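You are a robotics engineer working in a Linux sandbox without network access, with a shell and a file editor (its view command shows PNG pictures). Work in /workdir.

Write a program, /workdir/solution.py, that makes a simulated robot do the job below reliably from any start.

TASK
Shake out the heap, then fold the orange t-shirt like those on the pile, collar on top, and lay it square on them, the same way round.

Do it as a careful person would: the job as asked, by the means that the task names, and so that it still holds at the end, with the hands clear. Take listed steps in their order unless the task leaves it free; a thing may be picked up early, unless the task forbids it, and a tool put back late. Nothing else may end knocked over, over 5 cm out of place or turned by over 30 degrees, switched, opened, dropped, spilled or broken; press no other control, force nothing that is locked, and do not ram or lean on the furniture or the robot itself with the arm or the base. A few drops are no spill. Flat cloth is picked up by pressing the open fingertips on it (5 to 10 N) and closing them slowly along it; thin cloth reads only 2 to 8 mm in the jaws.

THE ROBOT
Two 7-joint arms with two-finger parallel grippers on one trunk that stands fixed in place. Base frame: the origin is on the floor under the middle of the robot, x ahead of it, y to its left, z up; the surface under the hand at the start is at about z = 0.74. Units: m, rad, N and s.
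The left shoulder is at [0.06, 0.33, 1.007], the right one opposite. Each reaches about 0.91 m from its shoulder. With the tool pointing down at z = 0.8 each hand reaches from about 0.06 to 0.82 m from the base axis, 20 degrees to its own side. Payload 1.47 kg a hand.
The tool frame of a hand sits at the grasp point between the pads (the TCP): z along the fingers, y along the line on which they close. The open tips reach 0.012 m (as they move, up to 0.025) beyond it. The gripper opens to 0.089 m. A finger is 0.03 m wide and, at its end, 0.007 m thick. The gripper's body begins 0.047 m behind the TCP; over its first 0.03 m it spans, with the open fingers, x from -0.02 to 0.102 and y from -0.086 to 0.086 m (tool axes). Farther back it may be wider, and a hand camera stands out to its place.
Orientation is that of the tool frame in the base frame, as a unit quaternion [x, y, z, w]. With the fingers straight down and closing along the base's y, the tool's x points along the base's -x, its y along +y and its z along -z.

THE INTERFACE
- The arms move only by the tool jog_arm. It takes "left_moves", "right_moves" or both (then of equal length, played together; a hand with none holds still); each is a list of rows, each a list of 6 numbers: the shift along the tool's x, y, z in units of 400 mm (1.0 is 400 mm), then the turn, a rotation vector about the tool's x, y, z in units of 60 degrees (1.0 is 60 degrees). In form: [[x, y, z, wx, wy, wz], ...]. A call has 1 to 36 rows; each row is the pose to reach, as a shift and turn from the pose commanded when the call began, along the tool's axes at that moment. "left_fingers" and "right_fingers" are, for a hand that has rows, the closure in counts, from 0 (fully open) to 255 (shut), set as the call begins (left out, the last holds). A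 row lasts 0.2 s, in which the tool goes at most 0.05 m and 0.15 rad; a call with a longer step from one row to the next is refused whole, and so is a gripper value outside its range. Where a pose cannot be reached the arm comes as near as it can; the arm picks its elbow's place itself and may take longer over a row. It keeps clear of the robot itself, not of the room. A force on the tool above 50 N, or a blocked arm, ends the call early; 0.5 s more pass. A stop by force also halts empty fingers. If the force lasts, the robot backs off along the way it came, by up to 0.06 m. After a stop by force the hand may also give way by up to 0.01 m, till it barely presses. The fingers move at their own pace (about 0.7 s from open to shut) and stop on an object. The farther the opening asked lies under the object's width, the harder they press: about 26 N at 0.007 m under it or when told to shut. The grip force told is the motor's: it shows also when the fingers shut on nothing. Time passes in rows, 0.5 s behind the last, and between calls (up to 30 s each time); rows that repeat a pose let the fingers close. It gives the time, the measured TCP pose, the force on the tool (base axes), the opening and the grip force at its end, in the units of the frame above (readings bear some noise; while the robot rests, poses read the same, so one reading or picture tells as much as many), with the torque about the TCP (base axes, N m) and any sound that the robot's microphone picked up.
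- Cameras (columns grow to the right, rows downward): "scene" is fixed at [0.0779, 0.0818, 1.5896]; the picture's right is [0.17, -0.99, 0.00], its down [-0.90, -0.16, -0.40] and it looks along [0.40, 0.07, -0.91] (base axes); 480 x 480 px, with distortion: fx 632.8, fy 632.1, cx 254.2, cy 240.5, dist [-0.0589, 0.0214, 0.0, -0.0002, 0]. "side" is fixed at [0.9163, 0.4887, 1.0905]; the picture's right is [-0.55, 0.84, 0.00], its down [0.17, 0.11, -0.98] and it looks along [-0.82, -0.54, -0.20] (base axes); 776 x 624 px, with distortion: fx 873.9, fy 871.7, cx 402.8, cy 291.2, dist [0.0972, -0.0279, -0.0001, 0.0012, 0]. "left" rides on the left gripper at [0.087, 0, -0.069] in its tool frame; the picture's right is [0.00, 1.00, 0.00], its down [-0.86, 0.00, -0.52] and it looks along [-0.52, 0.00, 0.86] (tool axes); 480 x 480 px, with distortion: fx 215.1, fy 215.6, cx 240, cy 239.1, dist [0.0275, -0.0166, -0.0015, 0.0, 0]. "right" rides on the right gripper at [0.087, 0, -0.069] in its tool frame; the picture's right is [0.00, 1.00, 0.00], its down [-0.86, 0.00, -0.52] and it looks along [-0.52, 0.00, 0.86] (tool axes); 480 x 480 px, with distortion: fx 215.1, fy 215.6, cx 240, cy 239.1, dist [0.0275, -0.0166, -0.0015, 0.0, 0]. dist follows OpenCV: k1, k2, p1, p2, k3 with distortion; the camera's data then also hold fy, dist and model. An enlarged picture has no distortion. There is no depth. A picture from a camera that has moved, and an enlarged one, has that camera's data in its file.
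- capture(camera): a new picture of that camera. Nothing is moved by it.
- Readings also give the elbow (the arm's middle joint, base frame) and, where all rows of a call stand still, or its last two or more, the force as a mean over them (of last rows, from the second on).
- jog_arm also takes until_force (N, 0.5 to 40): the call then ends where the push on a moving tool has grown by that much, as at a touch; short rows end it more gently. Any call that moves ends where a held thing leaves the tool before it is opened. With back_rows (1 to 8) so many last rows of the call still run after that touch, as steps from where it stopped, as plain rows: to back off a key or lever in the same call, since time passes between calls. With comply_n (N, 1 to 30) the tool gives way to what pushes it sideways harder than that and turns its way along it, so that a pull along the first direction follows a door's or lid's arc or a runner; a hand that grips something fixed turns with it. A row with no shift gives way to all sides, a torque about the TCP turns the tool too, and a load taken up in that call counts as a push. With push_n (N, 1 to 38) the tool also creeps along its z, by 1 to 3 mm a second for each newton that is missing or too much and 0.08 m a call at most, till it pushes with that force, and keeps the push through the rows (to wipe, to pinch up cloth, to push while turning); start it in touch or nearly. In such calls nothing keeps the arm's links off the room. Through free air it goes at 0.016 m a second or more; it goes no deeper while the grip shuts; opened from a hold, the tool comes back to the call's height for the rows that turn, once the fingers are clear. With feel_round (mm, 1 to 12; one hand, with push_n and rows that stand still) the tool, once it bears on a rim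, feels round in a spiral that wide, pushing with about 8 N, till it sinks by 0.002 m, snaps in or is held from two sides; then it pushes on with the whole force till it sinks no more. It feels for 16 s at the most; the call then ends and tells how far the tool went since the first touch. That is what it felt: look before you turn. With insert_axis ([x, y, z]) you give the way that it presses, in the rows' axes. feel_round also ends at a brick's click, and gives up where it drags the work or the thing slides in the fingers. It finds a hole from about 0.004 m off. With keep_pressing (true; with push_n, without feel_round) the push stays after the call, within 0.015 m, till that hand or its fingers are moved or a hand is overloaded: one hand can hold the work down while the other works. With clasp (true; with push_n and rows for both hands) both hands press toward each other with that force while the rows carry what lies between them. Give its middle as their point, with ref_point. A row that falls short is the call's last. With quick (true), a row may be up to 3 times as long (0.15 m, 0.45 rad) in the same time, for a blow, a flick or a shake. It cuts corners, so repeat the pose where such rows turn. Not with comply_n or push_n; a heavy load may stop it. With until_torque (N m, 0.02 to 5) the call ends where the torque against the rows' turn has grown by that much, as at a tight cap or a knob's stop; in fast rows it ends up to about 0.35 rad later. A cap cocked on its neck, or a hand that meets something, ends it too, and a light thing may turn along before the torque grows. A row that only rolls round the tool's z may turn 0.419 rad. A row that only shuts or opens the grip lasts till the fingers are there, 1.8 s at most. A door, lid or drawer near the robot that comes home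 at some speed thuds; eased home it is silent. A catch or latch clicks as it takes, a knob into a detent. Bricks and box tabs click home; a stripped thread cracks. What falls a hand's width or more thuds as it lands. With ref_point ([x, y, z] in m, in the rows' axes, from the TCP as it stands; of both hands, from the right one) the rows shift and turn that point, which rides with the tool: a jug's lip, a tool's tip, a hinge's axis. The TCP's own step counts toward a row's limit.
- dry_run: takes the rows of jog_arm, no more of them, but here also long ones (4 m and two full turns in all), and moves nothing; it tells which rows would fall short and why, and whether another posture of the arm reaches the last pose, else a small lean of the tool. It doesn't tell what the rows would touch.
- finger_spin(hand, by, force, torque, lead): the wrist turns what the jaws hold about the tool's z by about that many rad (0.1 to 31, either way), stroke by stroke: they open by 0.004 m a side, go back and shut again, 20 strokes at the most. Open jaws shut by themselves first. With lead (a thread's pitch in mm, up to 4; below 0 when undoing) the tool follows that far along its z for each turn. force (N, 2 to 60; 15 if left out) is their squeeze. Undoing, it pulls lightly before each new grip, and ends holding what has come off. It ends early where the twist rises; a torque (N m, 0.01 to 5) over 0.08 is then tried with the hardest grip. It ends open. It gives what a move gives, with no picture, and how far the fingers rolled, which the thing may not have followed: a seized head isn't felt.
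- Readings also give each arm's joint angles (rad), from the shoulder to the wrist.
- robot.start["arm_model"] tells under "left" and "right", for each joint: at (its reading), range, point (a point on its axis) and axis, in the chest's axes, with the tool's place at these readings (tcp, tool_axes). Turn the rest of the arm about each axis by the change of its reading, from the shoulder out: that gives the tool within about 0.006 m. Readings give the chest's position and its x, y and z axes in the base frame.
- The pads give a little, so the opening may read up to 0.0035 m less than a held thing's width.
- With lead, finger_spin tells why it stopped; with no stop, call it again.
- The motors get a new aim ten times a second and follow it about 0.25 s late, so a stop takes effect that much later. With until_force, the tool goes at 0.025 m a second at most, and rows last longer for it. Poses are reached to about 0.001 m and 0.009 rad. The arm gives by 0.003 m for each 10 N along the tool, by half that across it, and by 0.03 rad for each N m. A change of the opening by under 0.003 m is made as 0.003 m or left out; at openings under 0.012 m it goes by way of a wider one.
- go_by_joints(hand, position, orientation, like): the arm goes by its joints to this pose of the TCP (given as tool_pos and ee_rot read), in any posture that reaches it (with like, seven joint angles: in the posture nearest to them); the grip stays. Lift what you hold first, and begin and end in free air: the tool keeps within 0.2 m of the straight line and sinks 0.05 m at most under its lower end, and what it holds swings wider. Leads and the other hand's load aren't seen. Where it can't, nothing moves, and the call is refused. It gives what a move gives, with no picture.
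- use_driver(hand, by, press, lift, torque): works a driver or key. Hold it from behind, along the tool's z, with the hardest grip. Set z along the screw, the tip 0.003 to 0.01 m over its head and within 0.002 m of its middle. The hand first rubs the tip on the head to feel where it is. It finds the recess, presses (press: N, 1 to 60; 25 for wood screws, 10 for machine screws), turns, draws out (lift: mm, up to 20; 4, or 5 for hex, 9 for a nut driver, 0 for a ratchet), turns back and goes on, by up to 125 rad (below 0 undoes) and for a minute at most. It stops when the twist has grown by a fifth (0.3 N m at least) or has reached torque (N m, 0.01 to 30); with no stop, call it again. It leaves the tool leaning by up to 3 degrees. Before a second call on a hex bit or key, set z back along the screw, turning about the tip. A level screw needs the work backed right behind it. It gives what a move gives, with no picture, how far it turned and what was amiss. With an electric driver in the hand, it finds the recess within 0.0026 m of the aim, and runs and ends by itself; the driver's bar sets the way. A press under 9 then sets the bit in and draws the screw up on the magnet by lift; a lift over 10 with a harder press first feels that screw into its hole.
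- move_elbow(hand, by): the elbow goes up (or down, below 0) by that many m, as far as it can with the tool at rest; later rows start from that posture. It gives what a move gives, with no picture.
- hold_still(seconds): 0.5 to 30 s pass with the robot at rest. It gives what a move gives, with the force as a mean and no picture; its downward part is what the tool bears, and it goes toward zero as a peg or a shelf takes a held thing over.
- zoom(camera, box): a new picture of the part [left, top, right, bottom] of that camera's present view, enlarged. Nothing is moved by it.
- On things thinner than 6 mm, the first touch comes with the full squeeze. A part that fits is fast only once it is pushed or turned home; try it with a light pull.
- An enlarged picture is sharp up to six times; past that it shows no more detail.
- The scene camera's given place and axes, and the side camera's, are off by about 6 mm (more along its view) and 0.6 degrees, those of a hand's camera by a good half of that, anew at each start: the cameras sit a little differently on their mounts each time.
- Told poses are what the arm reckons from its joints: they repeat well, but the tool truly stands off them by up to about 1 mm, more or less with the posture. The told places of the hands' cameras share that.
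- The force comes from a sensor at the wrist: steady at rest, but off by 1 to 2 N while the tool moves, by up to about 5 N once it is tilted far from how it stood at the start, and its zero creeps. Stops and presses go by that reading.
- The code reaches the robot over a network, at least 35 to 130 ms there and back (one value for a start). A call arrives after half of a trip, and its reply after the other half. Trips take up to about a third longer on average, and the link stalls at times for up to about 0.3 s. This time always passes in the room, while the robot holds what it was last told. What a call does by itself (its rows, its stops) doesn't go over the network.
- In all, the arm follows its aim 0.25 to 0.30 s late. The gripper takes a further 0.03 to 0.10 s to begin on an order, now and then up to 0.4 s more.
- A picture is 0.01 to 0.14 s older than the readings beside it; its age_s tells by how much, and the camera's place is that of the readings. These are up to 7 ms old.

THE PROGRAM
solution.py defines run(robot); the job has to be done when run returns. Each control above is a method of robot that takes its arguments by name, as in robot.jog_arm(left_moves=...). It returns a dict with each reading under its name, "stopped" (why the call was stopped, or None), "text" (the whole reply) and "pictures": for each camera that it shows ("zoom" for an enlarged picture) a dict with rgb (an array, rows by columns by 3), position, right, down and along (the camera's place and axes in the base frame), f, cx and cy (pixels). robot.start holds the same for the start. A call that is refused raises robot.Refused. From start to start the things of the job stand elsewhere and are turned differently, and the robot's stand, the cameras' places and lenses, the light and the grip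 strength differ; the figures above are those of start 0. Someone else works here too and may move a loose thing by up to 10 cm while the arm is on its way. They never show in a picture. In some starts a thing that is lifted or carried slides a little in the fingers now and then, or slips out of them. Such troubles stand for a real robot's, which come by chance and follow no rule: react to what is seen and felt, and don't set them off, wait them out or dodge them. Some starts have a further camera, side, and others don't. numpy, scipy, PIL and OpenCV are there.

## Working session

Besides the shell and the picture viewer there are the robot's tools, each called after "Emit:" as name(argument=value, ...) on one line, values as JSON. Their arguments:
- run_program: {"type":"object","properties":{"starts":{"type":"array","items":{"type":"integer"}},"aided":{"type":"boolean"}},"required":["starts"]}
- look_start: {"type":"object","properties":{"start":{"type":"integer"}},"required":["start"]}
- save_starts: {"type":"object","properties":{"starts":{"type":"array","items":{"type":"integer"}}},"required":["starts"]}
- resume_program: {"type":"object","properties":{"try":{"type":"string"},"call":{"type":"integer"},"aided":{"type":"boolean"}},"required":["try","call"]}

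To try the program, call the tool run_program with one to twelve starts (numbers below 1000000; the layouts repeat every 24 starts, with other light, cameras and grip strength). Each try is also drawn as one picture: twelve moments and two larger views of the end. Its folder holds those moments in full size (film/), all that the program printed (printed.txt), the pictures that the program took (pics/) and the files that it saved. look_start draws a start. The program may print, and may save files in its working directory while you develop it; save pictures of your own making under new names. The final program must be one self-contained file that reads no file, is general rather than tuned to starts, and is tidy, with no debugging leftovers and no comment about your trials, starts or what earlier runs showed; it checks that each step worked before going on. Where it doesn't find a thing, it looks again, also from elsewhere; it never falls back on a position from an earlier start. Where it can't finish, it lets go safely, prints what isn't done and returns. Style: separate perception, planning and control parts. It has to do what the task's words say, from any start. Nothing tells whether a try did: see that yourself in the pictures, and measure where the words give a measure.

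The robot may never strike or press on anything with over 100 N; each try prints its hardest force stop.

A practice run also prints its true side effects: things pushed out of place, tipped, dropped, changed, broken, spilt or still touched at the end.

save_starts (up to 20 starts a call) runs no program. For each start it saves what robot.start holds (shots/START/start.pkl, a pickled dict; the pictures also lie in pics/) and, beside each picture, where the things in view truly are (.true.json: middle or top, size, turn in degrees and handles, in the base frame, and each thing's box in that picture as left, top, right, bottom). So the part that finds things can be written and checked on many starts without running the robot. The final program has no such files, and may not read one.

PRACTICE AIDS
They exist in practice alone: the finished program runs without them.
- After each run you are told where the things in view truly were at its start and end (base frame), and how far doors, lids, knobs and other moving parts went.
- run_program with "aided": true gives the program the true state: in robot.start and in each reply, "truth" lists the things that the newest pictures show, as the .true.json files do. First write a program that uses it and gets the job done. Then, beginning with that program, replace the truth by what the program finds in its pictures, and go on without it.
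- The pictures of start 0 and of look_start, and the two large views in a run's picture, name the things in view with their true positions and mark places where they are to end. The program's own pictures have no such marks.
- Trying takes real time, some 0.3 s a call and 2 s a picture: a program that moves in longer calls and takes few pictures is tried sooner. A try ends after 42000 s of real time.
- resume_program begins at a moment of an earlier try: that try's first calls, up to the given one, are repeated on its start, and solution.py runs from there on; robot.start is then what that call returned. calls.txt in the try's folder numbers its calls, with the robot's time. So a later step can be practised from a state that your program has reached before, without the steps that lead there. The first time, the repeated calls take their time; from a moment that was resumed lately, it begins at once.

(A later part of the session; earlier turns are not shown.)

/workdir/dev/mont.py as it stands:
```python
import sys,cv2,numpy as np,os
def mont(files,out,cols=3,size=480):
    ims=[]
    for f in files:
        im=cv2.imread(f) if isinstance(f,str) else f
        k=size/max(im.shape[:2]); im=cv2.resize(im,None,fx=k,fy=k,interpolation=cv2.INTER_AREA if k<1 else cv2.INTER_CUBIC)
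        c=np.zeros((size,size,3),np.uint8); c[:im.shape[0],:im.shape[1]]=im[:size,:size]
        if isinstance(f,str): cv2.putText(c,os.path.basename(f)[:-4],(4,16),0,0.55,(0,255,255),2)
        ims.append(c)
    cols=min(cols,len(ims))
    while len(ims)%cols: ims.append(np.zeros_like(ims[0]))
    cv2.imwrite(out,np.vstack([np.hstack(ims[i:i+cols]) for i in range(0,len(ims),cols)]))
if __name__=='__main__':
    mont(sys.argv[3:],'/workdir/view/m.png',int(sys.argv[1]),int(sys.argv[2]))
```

View /workdir/view/m.png

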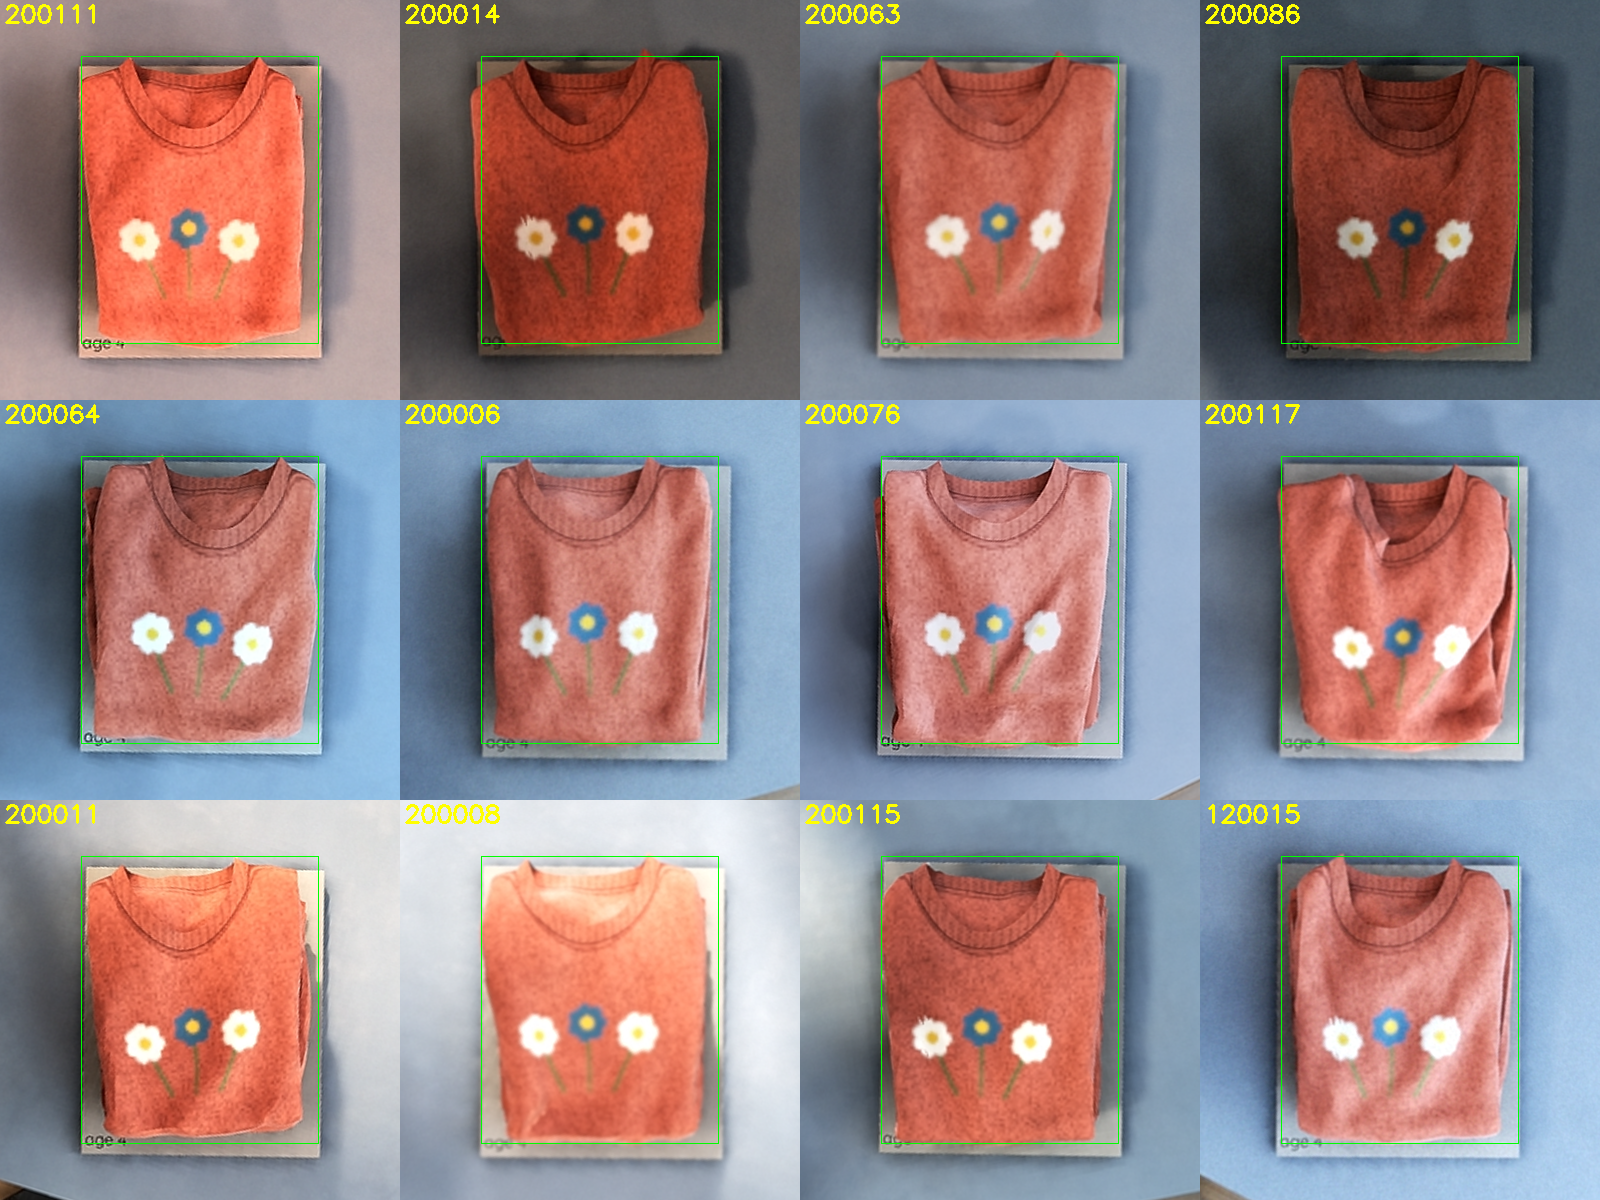

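```bash
cd /workdir; ls runs/038_start200117/pics/*_zoom.png; python3 dev/mont.py 5 320 $(ls runs/038_start200117/pics/*_zoom.png | tail -15)
```

```text
runs/038_start200117/pics/004_zoom.png
runs/038_start200117/pics/005_zoom.png
runs/038_start200117/pics/012_zoom.png
runs/038_start200117/pics/014_zoom.png
runs/038_start200117/pics/017_zoom.png
runs/038_start200117/pics/020_zoom.png
runs/038_start200117/pics/035_zoom.png
runs/038_start200117/pics/037_zoom.png
runs/038_start200117/pics/058_zoom.png
runs/038_start200117/pics/061_zoom.png
runs/038_start200117/pics/081_zoom.png
runs/038_start200117/pics/084_zoom.png
runs/038_start200117/pics/104_zoom.png
runs/038_start200117/pics/107_zoom.png
runs/038_start200117/pics/113_zoom.png
runs/038_start200117/pics/115_zoom.png
runs/038_start200117/pics/126_zoom.png
runs/038_start200117/pics/132_zoom.png
runs/038_start200117/pics/138_zoom.png
runs/038_start200117/pics/143_zoom.png
runs/038_start200117/pics/149_zoom.png
```

View /workdir/view/m.png

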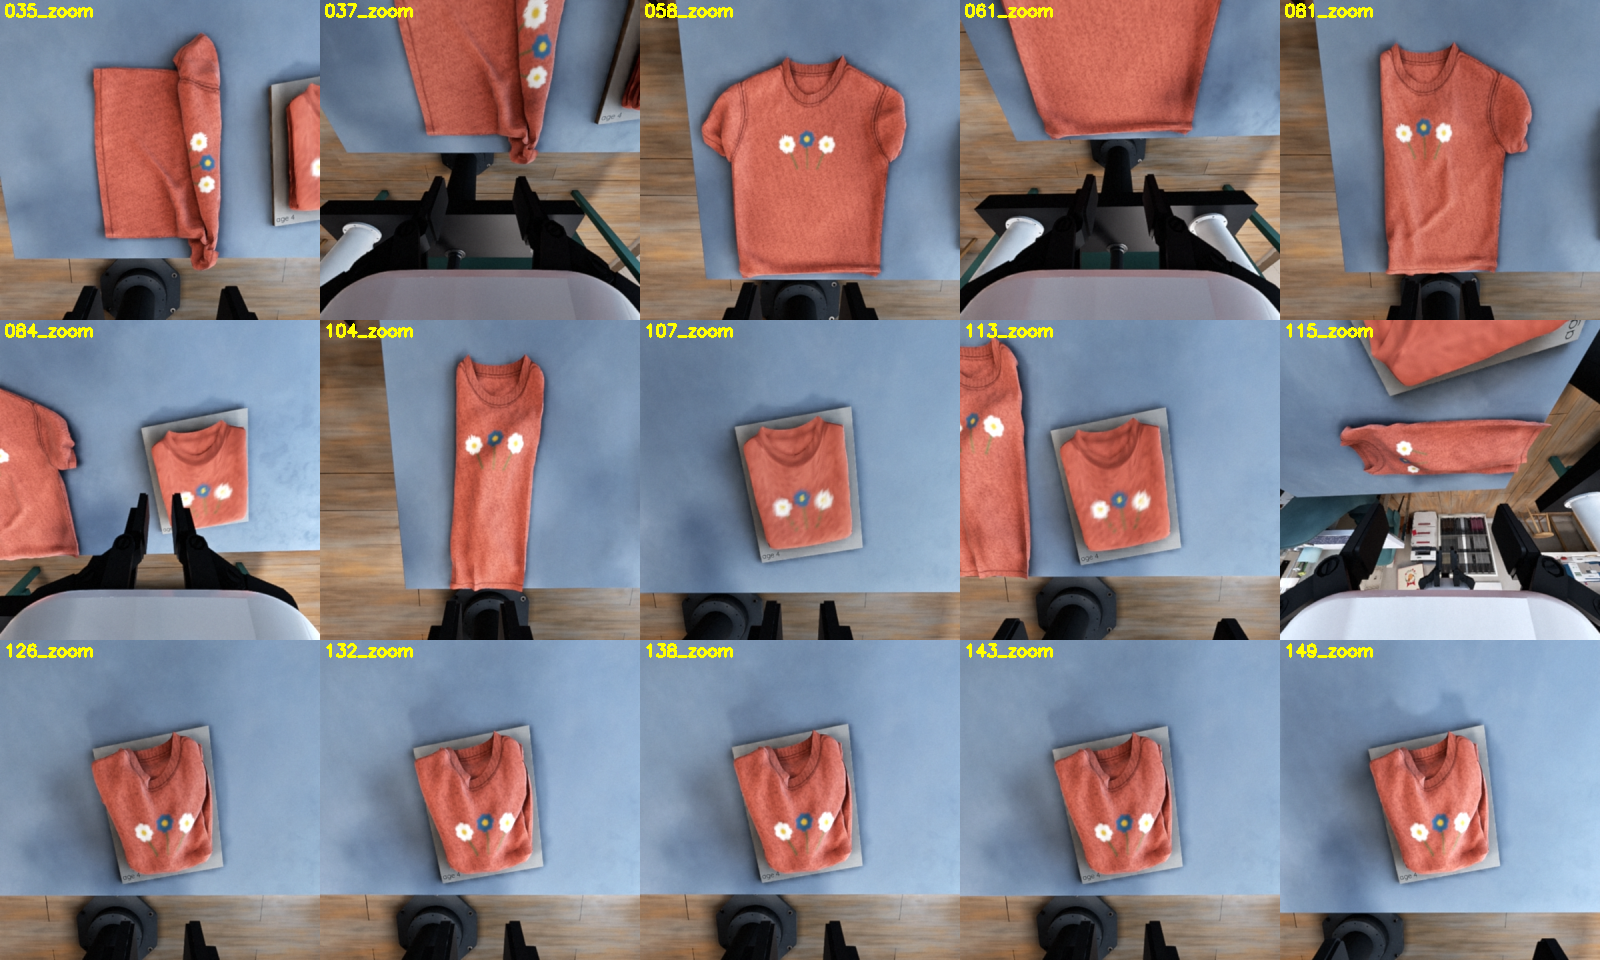

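View /workdir/runs/038_start200117/film.png

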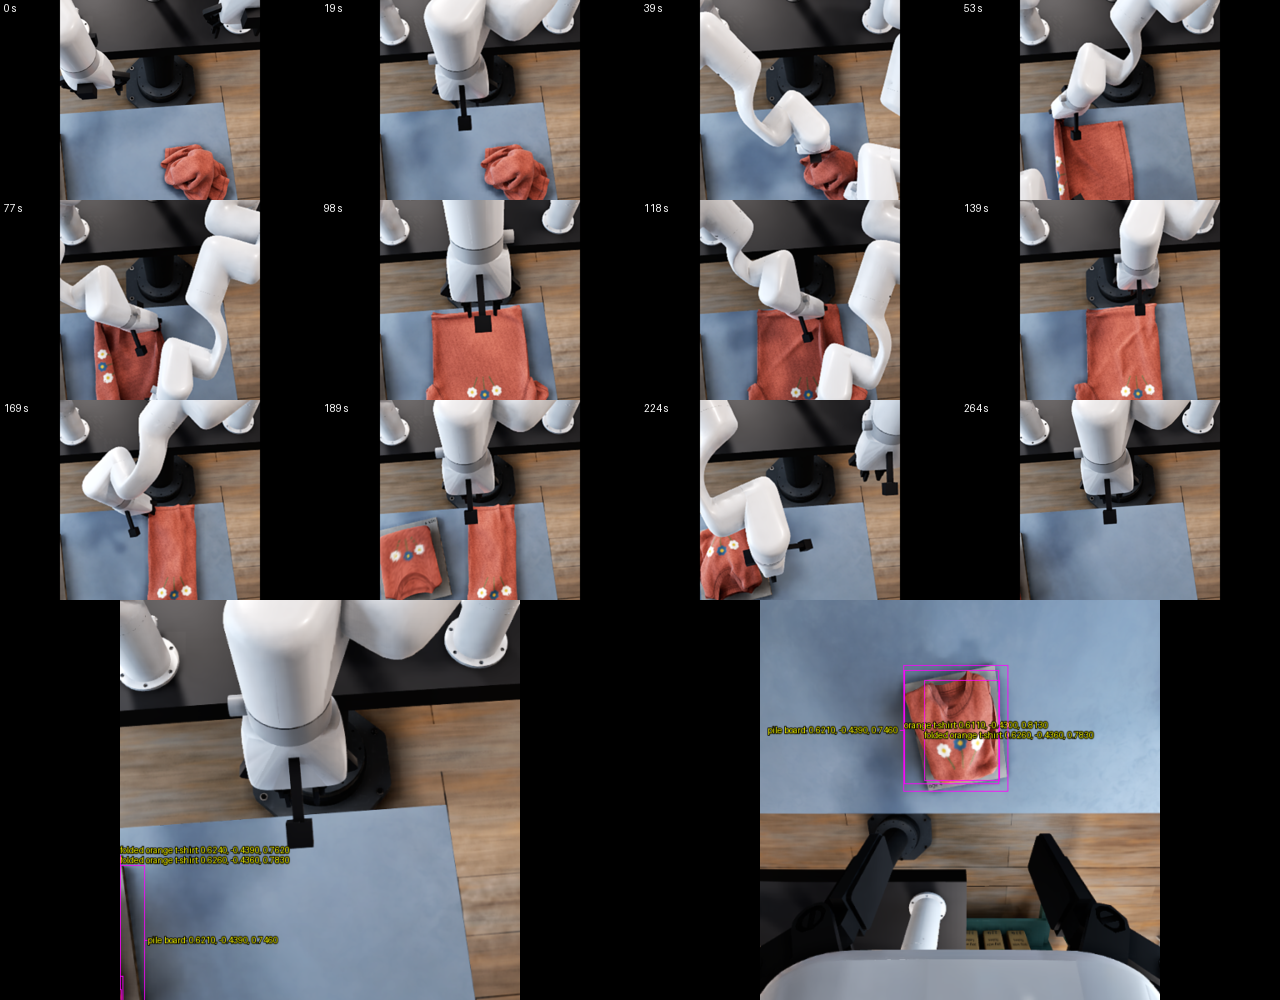

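Emit:
run_program(starts=[144000,144001,144002,144003,144005,144006,144008,144011,144013,144019,144021,144022])

```text
start 144000: the program ran to its end; ended at 248 s after 117 calls; force stops 0; side effects: none; picture: runs/039_start144000/film.png
truly, at the start (base frame, m): orange t-shirt middle [0.394, 0.091, 0.772], its own corners (two of the hem, then the upper outer ends) [[0.414, 0.014, 0.741], [0.392, 0.084, 0.741], [0.482, 0.158, 0.741], [0.329, 0.023, 0.741]], the middle of its top edge [0.401, 0.178, 0.745], 21% lying open; folded orange t-shirt middle [0.497, -0.347, 0.783], turned -79.0 degrees; folded orange t-shirt middle [0.495, -0.351, 0.762], turned -80.0 degrees; pile board middle [0.492, -0.351, 0.746], turned -80.0 degrees
truly, at the end (base frame, m): orange t-shirt middle [0.483, -0.341, 0.809], its own corners (two of the hem, then the upper outer ends) [[0.575, -0.284, 0.795], [0.581, -0.358, 0.809], [0.506, -0.298, 0.821], [0.545, -0.36, 0.806]], the middle of its top edge [0.593, -0.324, 0.796], 26% lying open; folded orange t-shirt middle [0.497, -0.338, 0.783], turned -77.0 degrees; pile board middle [0.492, -0.342, 0.746], turned -78.0 degrees
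The shirt lies folded on the pile.

start 144001: the program ran to its end; ended at 264 s after 118 calls; force stops 0; side effects: none; picture: runs/039_start144001/film.png
truly, at the start (base frame, m): orange t-shirt middle [0.583, -0.126, 0.772], its own corners (two of the hem, then the upper outer ends) [[0.59, -0.205, 0.741], [0.579, -0.133, 0.741], [0.68, -0.074, 0.741], [0.507, -0.184, 0.741]], the middle of its top edge [0.603, -0.042, 0.745], 20% lying open
truly, at the end (base frame, m): orange t-shirt middle [0.686, -0.481, 0.808], its own corners (two of the hem, then the upper outer ends) [[0.78, -0.434, 0.809], [0.78, -0.512, 0.808], [0.731, -0.446, 0.81], [0.726, -0.481, 0.807]], the middle of its top edge [0.792, -0.466, 0.796], 25% lying open; folded orange t-shirt middle [0.695, -0.477, 0.783], turned -83.0 degrees; folded orange t-shirt middle [0.693, -0.48, 0.762], turned -84.0 degrees; pile board middle [0.69, -0.48, 0.746], turned -83.0 degrees
The shirt lies folded on the pile.

start 144002: the program ran to its end; ended at 235 s after 106 calls; force stops 0; side effects: none; picture: runs/039_start144002/film.png
truly, at the start (base frame, m): orange t-shirt middle [0.481, -0.057, 0.772], its own corners (two of the hem, then the upper outer ends) [[0.48, -0.137, 0.741], [0.477, -0.064, 0.741], [0.583, -0.015, 0.741], [0.4, -0.107, 0.741]], the middle of its top edge [0.509, 0.025, 0.745], 21% lying open; folded orange t-shirt middle [0.553, -0.487, 0.783], turned -119.0 degrees
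truly, at the end (base frame, m): orange t-shirt middle [0.544, -0.473, 0.808], its own corners (two of the hem, then the upper outer ends) [[0.643, -0.506, 0.8], [0.603, -0.569, 0.801], [0.607, -0.455, 0.813], [0.572, -0.525, 0.803]], the middle of its top edge [0.643, -0.522, 0.797], 26% lying open; folded orange t-shirt middle [0.553, -0.481, 0.783], turned -118.0 degrees; pile board middle [0.547, -0.481, 0.746], turned -119.0 degrees
The shirt lies folded on the pile.

start 144003: the program ran to its end; ended at 266 s after 115 calls; force stops 0; side effects: none; picture: runs/039_start144003/film.png
truly, at the start (base frame, m): orange t-shirt middle [0.5, -0.076, 0.772], its own corners (two of the hem, then the upper outer ends) [[0.508, -0.154, 0.741], [0.496, -0.082, 0.741], [0.596, -0.022, 0.741], [0.425, -0.134, 0.741]], the middle of its top edge [0.518, 0.009, 0.745], 20% lying open
truly, at the end (base frame, m): orange t-shirt middle [0.499, -0.508, 0.81], its own corners (two of the hem, then the upper outer ends) [[0.59, -0.491, 0.802], [0.589, -0.56, 0.804], [0.536, -0.483, 0.829], [0.524, -0.477, 0.809]], the middle of its top edge [0.598, -0.538, 0.795], 26% lying open; folded orange t-shirt middle [0.508, -0.512, 0.783], turned -101.0 degrees; folded orange t-shirt middle [0.505, -0.514, 0.762], turned -102.0 degrees; pile board middle [0.502, -0.513, 0.746], turned -101.0 degrees
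The shirt lies folded on the pile.

start 144005: the program ran to its end; ended at 235 s after 108 calls; force stops 0; side effects: none; picture: runs/039_start144005/film.png
truly, at the start (base frame, m): orange t-shirt middle [0.634, 0.09, 0.772], its own corners (two of the hem, then the upper outer ends) [[0.654, 0.013, 0.741], [0.632, 0.083, 0.741], [0.722, 0.157, 0.741], [0.569, 0.022, 0.741]], the middle of its top edge [0.641, 0.177, 0.745], 21% lying open
truly, at the end (base frame, m): orange t-shirt middle [0.614, -0.432, 0.809], its own corners (two of the hem, then the upper outer ends) [[0.709, -0.389, 0.8], [0.708, -0.424, 0.8], [0.658, -0.387, 0.812], [0.664, -0.427, 0.81]], the middle of its top edge [0.717, -0.411, 0.796], 24% lying open; folded orange t-shirt middle [0.624, -0.434, 0.783], turned -80.0 degrees; folded orange t-shirt middle [0.622, -0.437, 0.762], turned -81.0 degrees; pile board middle [0.618, -0.436, 0.746], turned -80.0 degrees
The shirt lies folded on the pile.

start 144006: the program ran to its end; ended at 253 s after 112 calls; force stops 0; side effects: none; picture: runs/039_start144006/film.png
truly, at the start (base frame, m): orange t-shirt middle [0.545, -0.043, 0.772], its own corners (two of the hem, then the upper outer ends) [[0.521, -0.118, 0.741], [0.54, -0.048, 0.741], [0.655, -0.033, 0.741], [0.454, -0.066, 0.741]], the middle of its top edge [0.597, 0.027, 0.745], 20% lying open; folded orange t-shirt middle [0.578, -0.485, 0.783], turned -92.0 degrees; folded orange t-shirt middle [0.575, -0.488, 0.762], turned -94.0 degrees; pile board middle [0.572, -0.488, 0.746], turned -93.0 degrees
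truly, at the end (base frame, m): orange t-shirt middle [0.571, -0.473, 0.81], its own corners (two of the hem, then the upper outer ends) [[0.663, -0.43, 0.799], [0.637, -0.516, 0.814], [0.622, -0.498, 0.805], [0.608, -0.471, 0.801]], the middle of its top edge [0.679, -0.47, 0.798], 25% lying open; folded orange t-shirt middle [0.578, -0.475, 0.783], turned -91.0 degrees; folded orange t-shirt middle [0.575, -0.478, 0.762], turned -92.0 degrees; pile board middle [0.573, -0.477, 0.746], turned -91.0 degrees
The shirt lies folded on the pile.

start 144008: the program ran to its end; ended at 255 s after 111 calls; force stops 0; side effects: none; picture: runs/039_start144008/film.png
truly, at the start (base frame, m): orange t-shirt middle [0.517, -0.058, 0.772], its own corners (two of the hem, then the upper outer ends) [[0.515, -0.138, 0.741], [0.513, -0.065, 0.741], [0.619, -0.017, 0.741], [0.436, -0.107, 0.741]], the middle of its top edge [0.546, 0.023, 0.745], 21% lying open; folded orange t-shirt middle [0.535, -0.471, 0.783], turned -72.0 degrees; folded orange t-shirt middle [0.533, -0.475, 0.762], turned -73.0 degrees; pile board middle [0.53, -0.475, 0.746], turned -73.0 degrees
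truly, at the end (base frame, m): orange t-shirt middle [0.522, -0.462, 0.809], its own corners (two of the hem, then the upper outer ends) [[0.596, -0.395, 0.807], [0.608, -0.483, 0.812], [0.539, -0.41, 0.809], [0.565, -0.5, 0.81]], the middle of its top edge [0.627, -0.424, 0.795], 26% lying open; folded orange t-shirt middle [0.535, -0.46, 0.783], turned -70.0 degrees; folded orange t-shirt middle [0.533, -0.464, 0.762], turned -71.0 degrees; pile board middle [0.53, -0.464, 0.746], turned -71.0 degrees
The shirt lies folded on the pile.

start 144011: the program ran to its end; ended at 267 s after 120 calls; force stops 0; side effects: none; picture: runs/039_start144011/film.png
truly, at the start (base frame, m): orange t-shirt middle [0.598, 0.012, 0.772], its own corners (two of the hem, then the upper outer ends) [[0.6, -0.067, 0.741], [0.594, 0.005, 0.741], [0.698, 0.059, 0.741], [0.519, -0.04, 0.741]], the middle of its top edge [0.623, 0.095, 0.745], 20% lying open; folded orange t-shirt middle [0.651, -0.478, 0.783], turned -107.0 degrees
truly, at the end (base frame, m): orange t-shirt middle [0.635, -0.461, 0.81], its own corners (two of the hem, then the upper outer ends) [[0.745, -0.42, 0.795], [0.697, -0.497, 0.809], [0.693, -0.436, 0.819], [0.654, -0.509, 0.81]], the middle of its top edge [0.746, -0.484, 0.795], 25% lying open; folded orange t-shirt middle [0.647, -0.467, 0.783], turned -106.0 degrees; folded orange t-shirt middle [0.644, -0.469, 0.762], turned -107.0 degrees; pile board middle [0.641, -0.468, 0.746], turned -106.0 degrees
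The shirt lies folded on the pile.

start 144013: the program ran to its end; ended at 257 s after 113 calls; force stops 0; side effects: none; picture: runs/039_start144013/film.png
truly, at the start (base frame, m): orange t-shirt middle [0.509, -0.079, 0.772], its own corners (two of the hem, then the upper outer ends) [[0.543, -0.151, 0.741], [0.508, -0.086, 0.741], [0.582, 0.004, 0.741], [0.458, -0.158, 0.741]], the middle of its top edge [0.499, 0.007, 0.745], 20% lying open; folded orange t-shirt middle [0.551, -0.483, 0.783], turned -114.0 degrees; folded orange t-shirt middle [0.547, -0.485, 0.762], turned -115.0 degrees
truly, at the end (base frame, m): orange t-shirt middle [0.539, -0.469, 0.809], its own corners (two of the hem, then the upper outer ends) [[0.622, -0.473, 0.822], [0.609, -0.528, 0.814], [0.595, -0.463, 0.815], [0.556, -0.534, 0.81]], the middle of its top edge [0.634, -0.505, 0.796], 24% lying open; folded orange t-shirt middle [0.549, -0.473, 0.783], turned -113.0 degrees; folded orange t-shirt middle [0.546, -0.474, 0.762], turned -114.0 degrees; pile board middle [0.543, -0.472, 0.746], turned -113.0 degrees
The shirt lies folded on the pile.

start 144019: the program ran to its end; ended at 296 s after 131 calls; force stops 0; side effects: none; picture: runs/039_start144019/film.png
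truly, at the start (base frame, m): orange t-shirt middle [0.601, 0.385, 0.772], its own corners (two of the hem, then the upper outer ends) [[0.622, 0.308, 0.741], [0.599, 0.378, 0.741], [0.688, 0.453, 0.741], [0.537, 0.316, 0.741]], the middle of its top edge [0.607, 0.472, 0.745], 20% lying open; folded orange t-shirt middle [0.622, -0.086, 0.783], turned -74.0 degrees; folded orange t-shirt middle [0.62, -0.09, 0.762], turned -75.0 degrees; pile board middle [0.617, -0.09, 0.746], turned -75.0 degrees
truly, at the end (base frame, m): orange t-shirt middle [0.603, -0.082, 0.808], its own corners (two of the hem, then the upper outer ends) [[0.683, -0.016, 0.798], [0.7, -0.102, 0.804], [0.638, -0.032, 0.814], [0.674, -0.101, 0.805]], the middle of its top edge [0.713, -0.052, 0.795], 27% lying open; folded orange t-shirt middle [0.616, -0.082, 0.783], turned -73.0 degrees; folded orange t-shirt middle [0.614, -0.086, 0.762], turned -74.0 degrees; pile board middle [0.611, -0.086, 0.746], turned -73.0 degrees
The shirt lies folded on the pile.

start 144021: the program ran to its end; ended at 254 s after 112 calls; force stops 0; side effects: none; picture: runs/039_start144021/film.png
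truly, at the start (base frame, m): orange t-shirt middle [0.475, -0.125, 0.772], its own corners (two of the hem, then the upper outer ends) [[0.479, -0.204, 0.741], [0.471, -0.132, 0.741], [0.573, -0.076, 0.741], [0.398, -0.18, 0.741]], the middle of its top edge [0.497, -0.041, 0.745], 20% lying open
truly, at the end (base frame, m): orange t-shirt middle [0.586, -0.622, 0.81], its own corners (two of the hem, then the upper outer ends) [[0.673, -0.571, 0.817], [0.669, -0.641, 0.805], [0.632, -0.589, 0.813], [0.623, -0.648, 0.817]], the middle of its top edge [0.696, -0.62, 0.795], 26% lying open; pile board middle [0.59, -0.626, 0.746], turned -88.0 degrees
The shirt lies folded on the pile.

start 144022: the program ran to its end; ended at 249 s after 106 calls; force stops 0; side effects: none; picture: runs/039_start144022/film.png
truly, at the start (base frame, m): orange t-shirt middle [0.623, -0.131, 0.772], its own corners (two of the hem, then the upper outer ends) [[0.62, -0.21, 0.741], [0.619, -0.138, 0.741], [0.726, -0.092, 0.741], [0.541, -0.178, 0.741]], the middle of its top edge [0.654, -0.05, 0.745], 20% lying open
truly, at the end (base frame, m): orange t-shirt middle [0.611, -0.501, 0.809], its own corners (two of the hem, then the upper outer ends) [[0.695, -0.487, 0.799], [0.703, -0.562, 0.797], [0.665, -0.472, 0.826], [0.66, -0.519, 0.806]], the middle of its top edge [0.723, -0.513, 0.795], 25% lying open; folded orange t-shirt middle [0.623, -0.502, 0.783], turned -97.0 degrees; folded orange t-shirt middle [0.62, -0.504, 0.762], turned -98.0 degrees; pile board middle [0.617, -0.503, 0.746], turned -98.0 degrees
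The shirt lies folded on the pile.
```

```bash
cd /workdir; cat > dev/truth039.py <<'E'
T={144000:(('top',.497,-.338,-77),(.593,-.324)),144001:(('top',.695,-.477,-83),(.792,-.466)),144002:(('top',.553,-.481,-118),(.643,-.522)),
144003:(('top',.508,-.512,-101),(.598,-.538)),144005:(('top',.624,-.434,-80),(.717,-.411)),144006:(('top',.578,-.475,-91),(.679,-.47)),
144008:(('top',.535,-.46,-70),(.627,-.424)),144011:(('top',.647,-.467,-106),(.746,-.484)),144013:(('top',.549,-.473,-113),(.634,-.505)),
144019:(('top',.616,-.082,-73),(.713,-.052)),144021:(('board',.59,-.626,-88),(.696,-.62)),144022:(('top',.623,-.502,-97),(.723,-.513))}
E
python3 dev/judge.py 039
```

```text
144000 size [227, 186] ends [-125, 102] sides [98, -89] L [82, 92, 97, 92] R [-80, -87, -88, -87] neck [97, -8] turn 1.8 fill 0.88
144001 size [226, 182] ends [-115, 112] sides [88, -94] L [77, 81, 85, 87] R [-81, -86, -91, -93] neck [98, -1] turn -0.2 fill 0.88
144002 size [230, 184] ends [-117, 114] sides [103, -81] L [89, 97, 101, 102] R [-75, -78, -81, -81] neck [99, 6] turn 1.0 fill 0.9
144003 size [230, 191] ends [-112, 119] sides [98, -93] L [88, 90, 97, 96] R [-81, -84, -90, -91] neck [93, -8] turn 0.3 fill 0.88
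144005 size [228, 179] ends [-114, 113] sides [90, -89] L [78, 83, 89, 88] R [-81, -84, -86, -85] neck [96, 7] turn 2.0 fill 0.88
144006 size [231, 184] ends [-112, 119] sides [88, -96] L [76, 81, 87, 86] R [-91, -95, -93, -93] neck [101, 7] turn 2.7 fill 0.89
144008 size [236, 180] ends [-124, 112] sides [98, -82] L [84, 90, 95, 97] R [-78, -81, -82, -82] neck [99, 2] turn 2.0 fill 0.89
144011 size [240, 184] ends [-123, 117] sides [98, -87] L [84, 90, 96, 96] R [-81, -84, -86, -86] neck [100, 11] turn 2.1 fill 0.88
144013 size [229, 181] ends [-115, 114] sides [95, -86] L [78, 86, 94, 92] R [-82, -84, -84, -84] neck [91, 4] turn 3.5 fill 0.89
144019 size [236, 185] ends [-124, 112] sides [100, -85] L [85, 92, 98, 100] R [-79, -80, -85, -80] neck [102, 0] turn 2.2 fill 0.89
144021 size [226, 182] ends [-119, 107] sides [96, -87] L [83, 88, 91, 95] R [-77, -83, -83, -86] neck [101, -1] turn 0.8 fill 0.89
144022 size [230, 179] ends [-123, 107] sides [87, -92] L [79, 84, 86, 86] R [-81, -83, -89, -90] neck [101, 1] turn -0.6 fill 0.89
```

View /workdir/view/m.png

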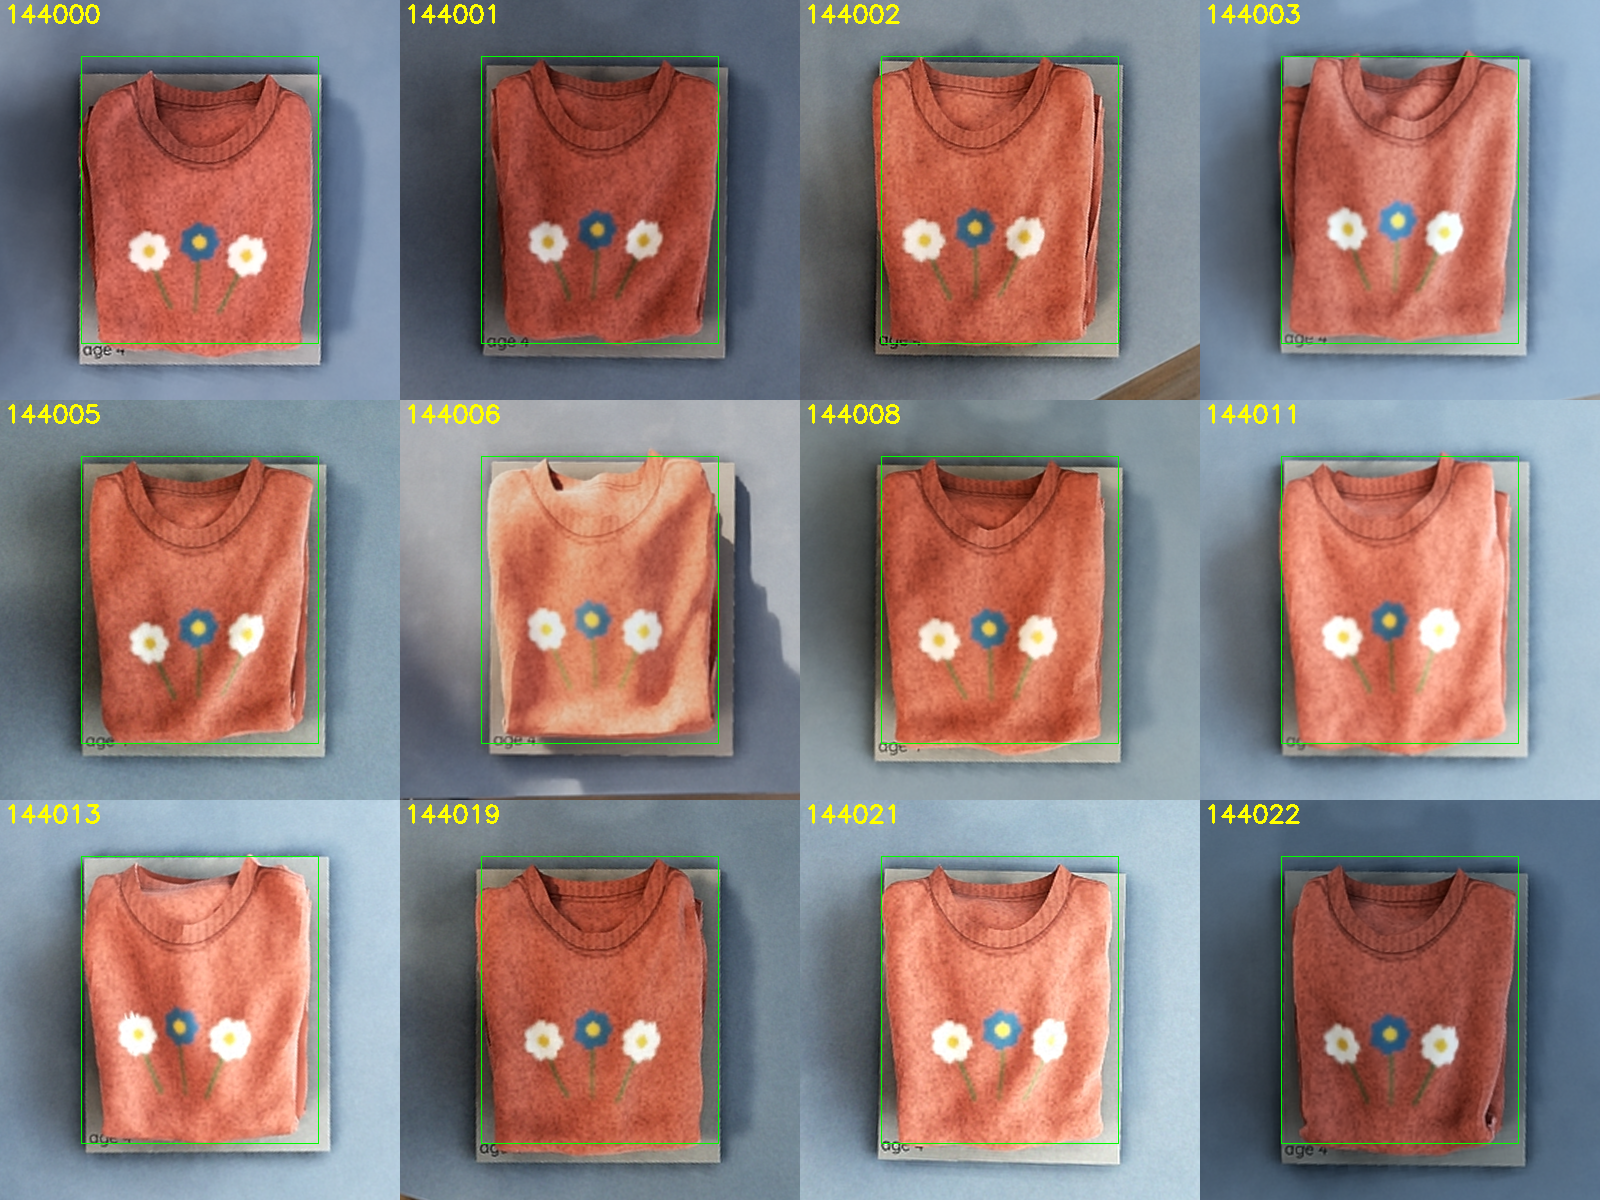

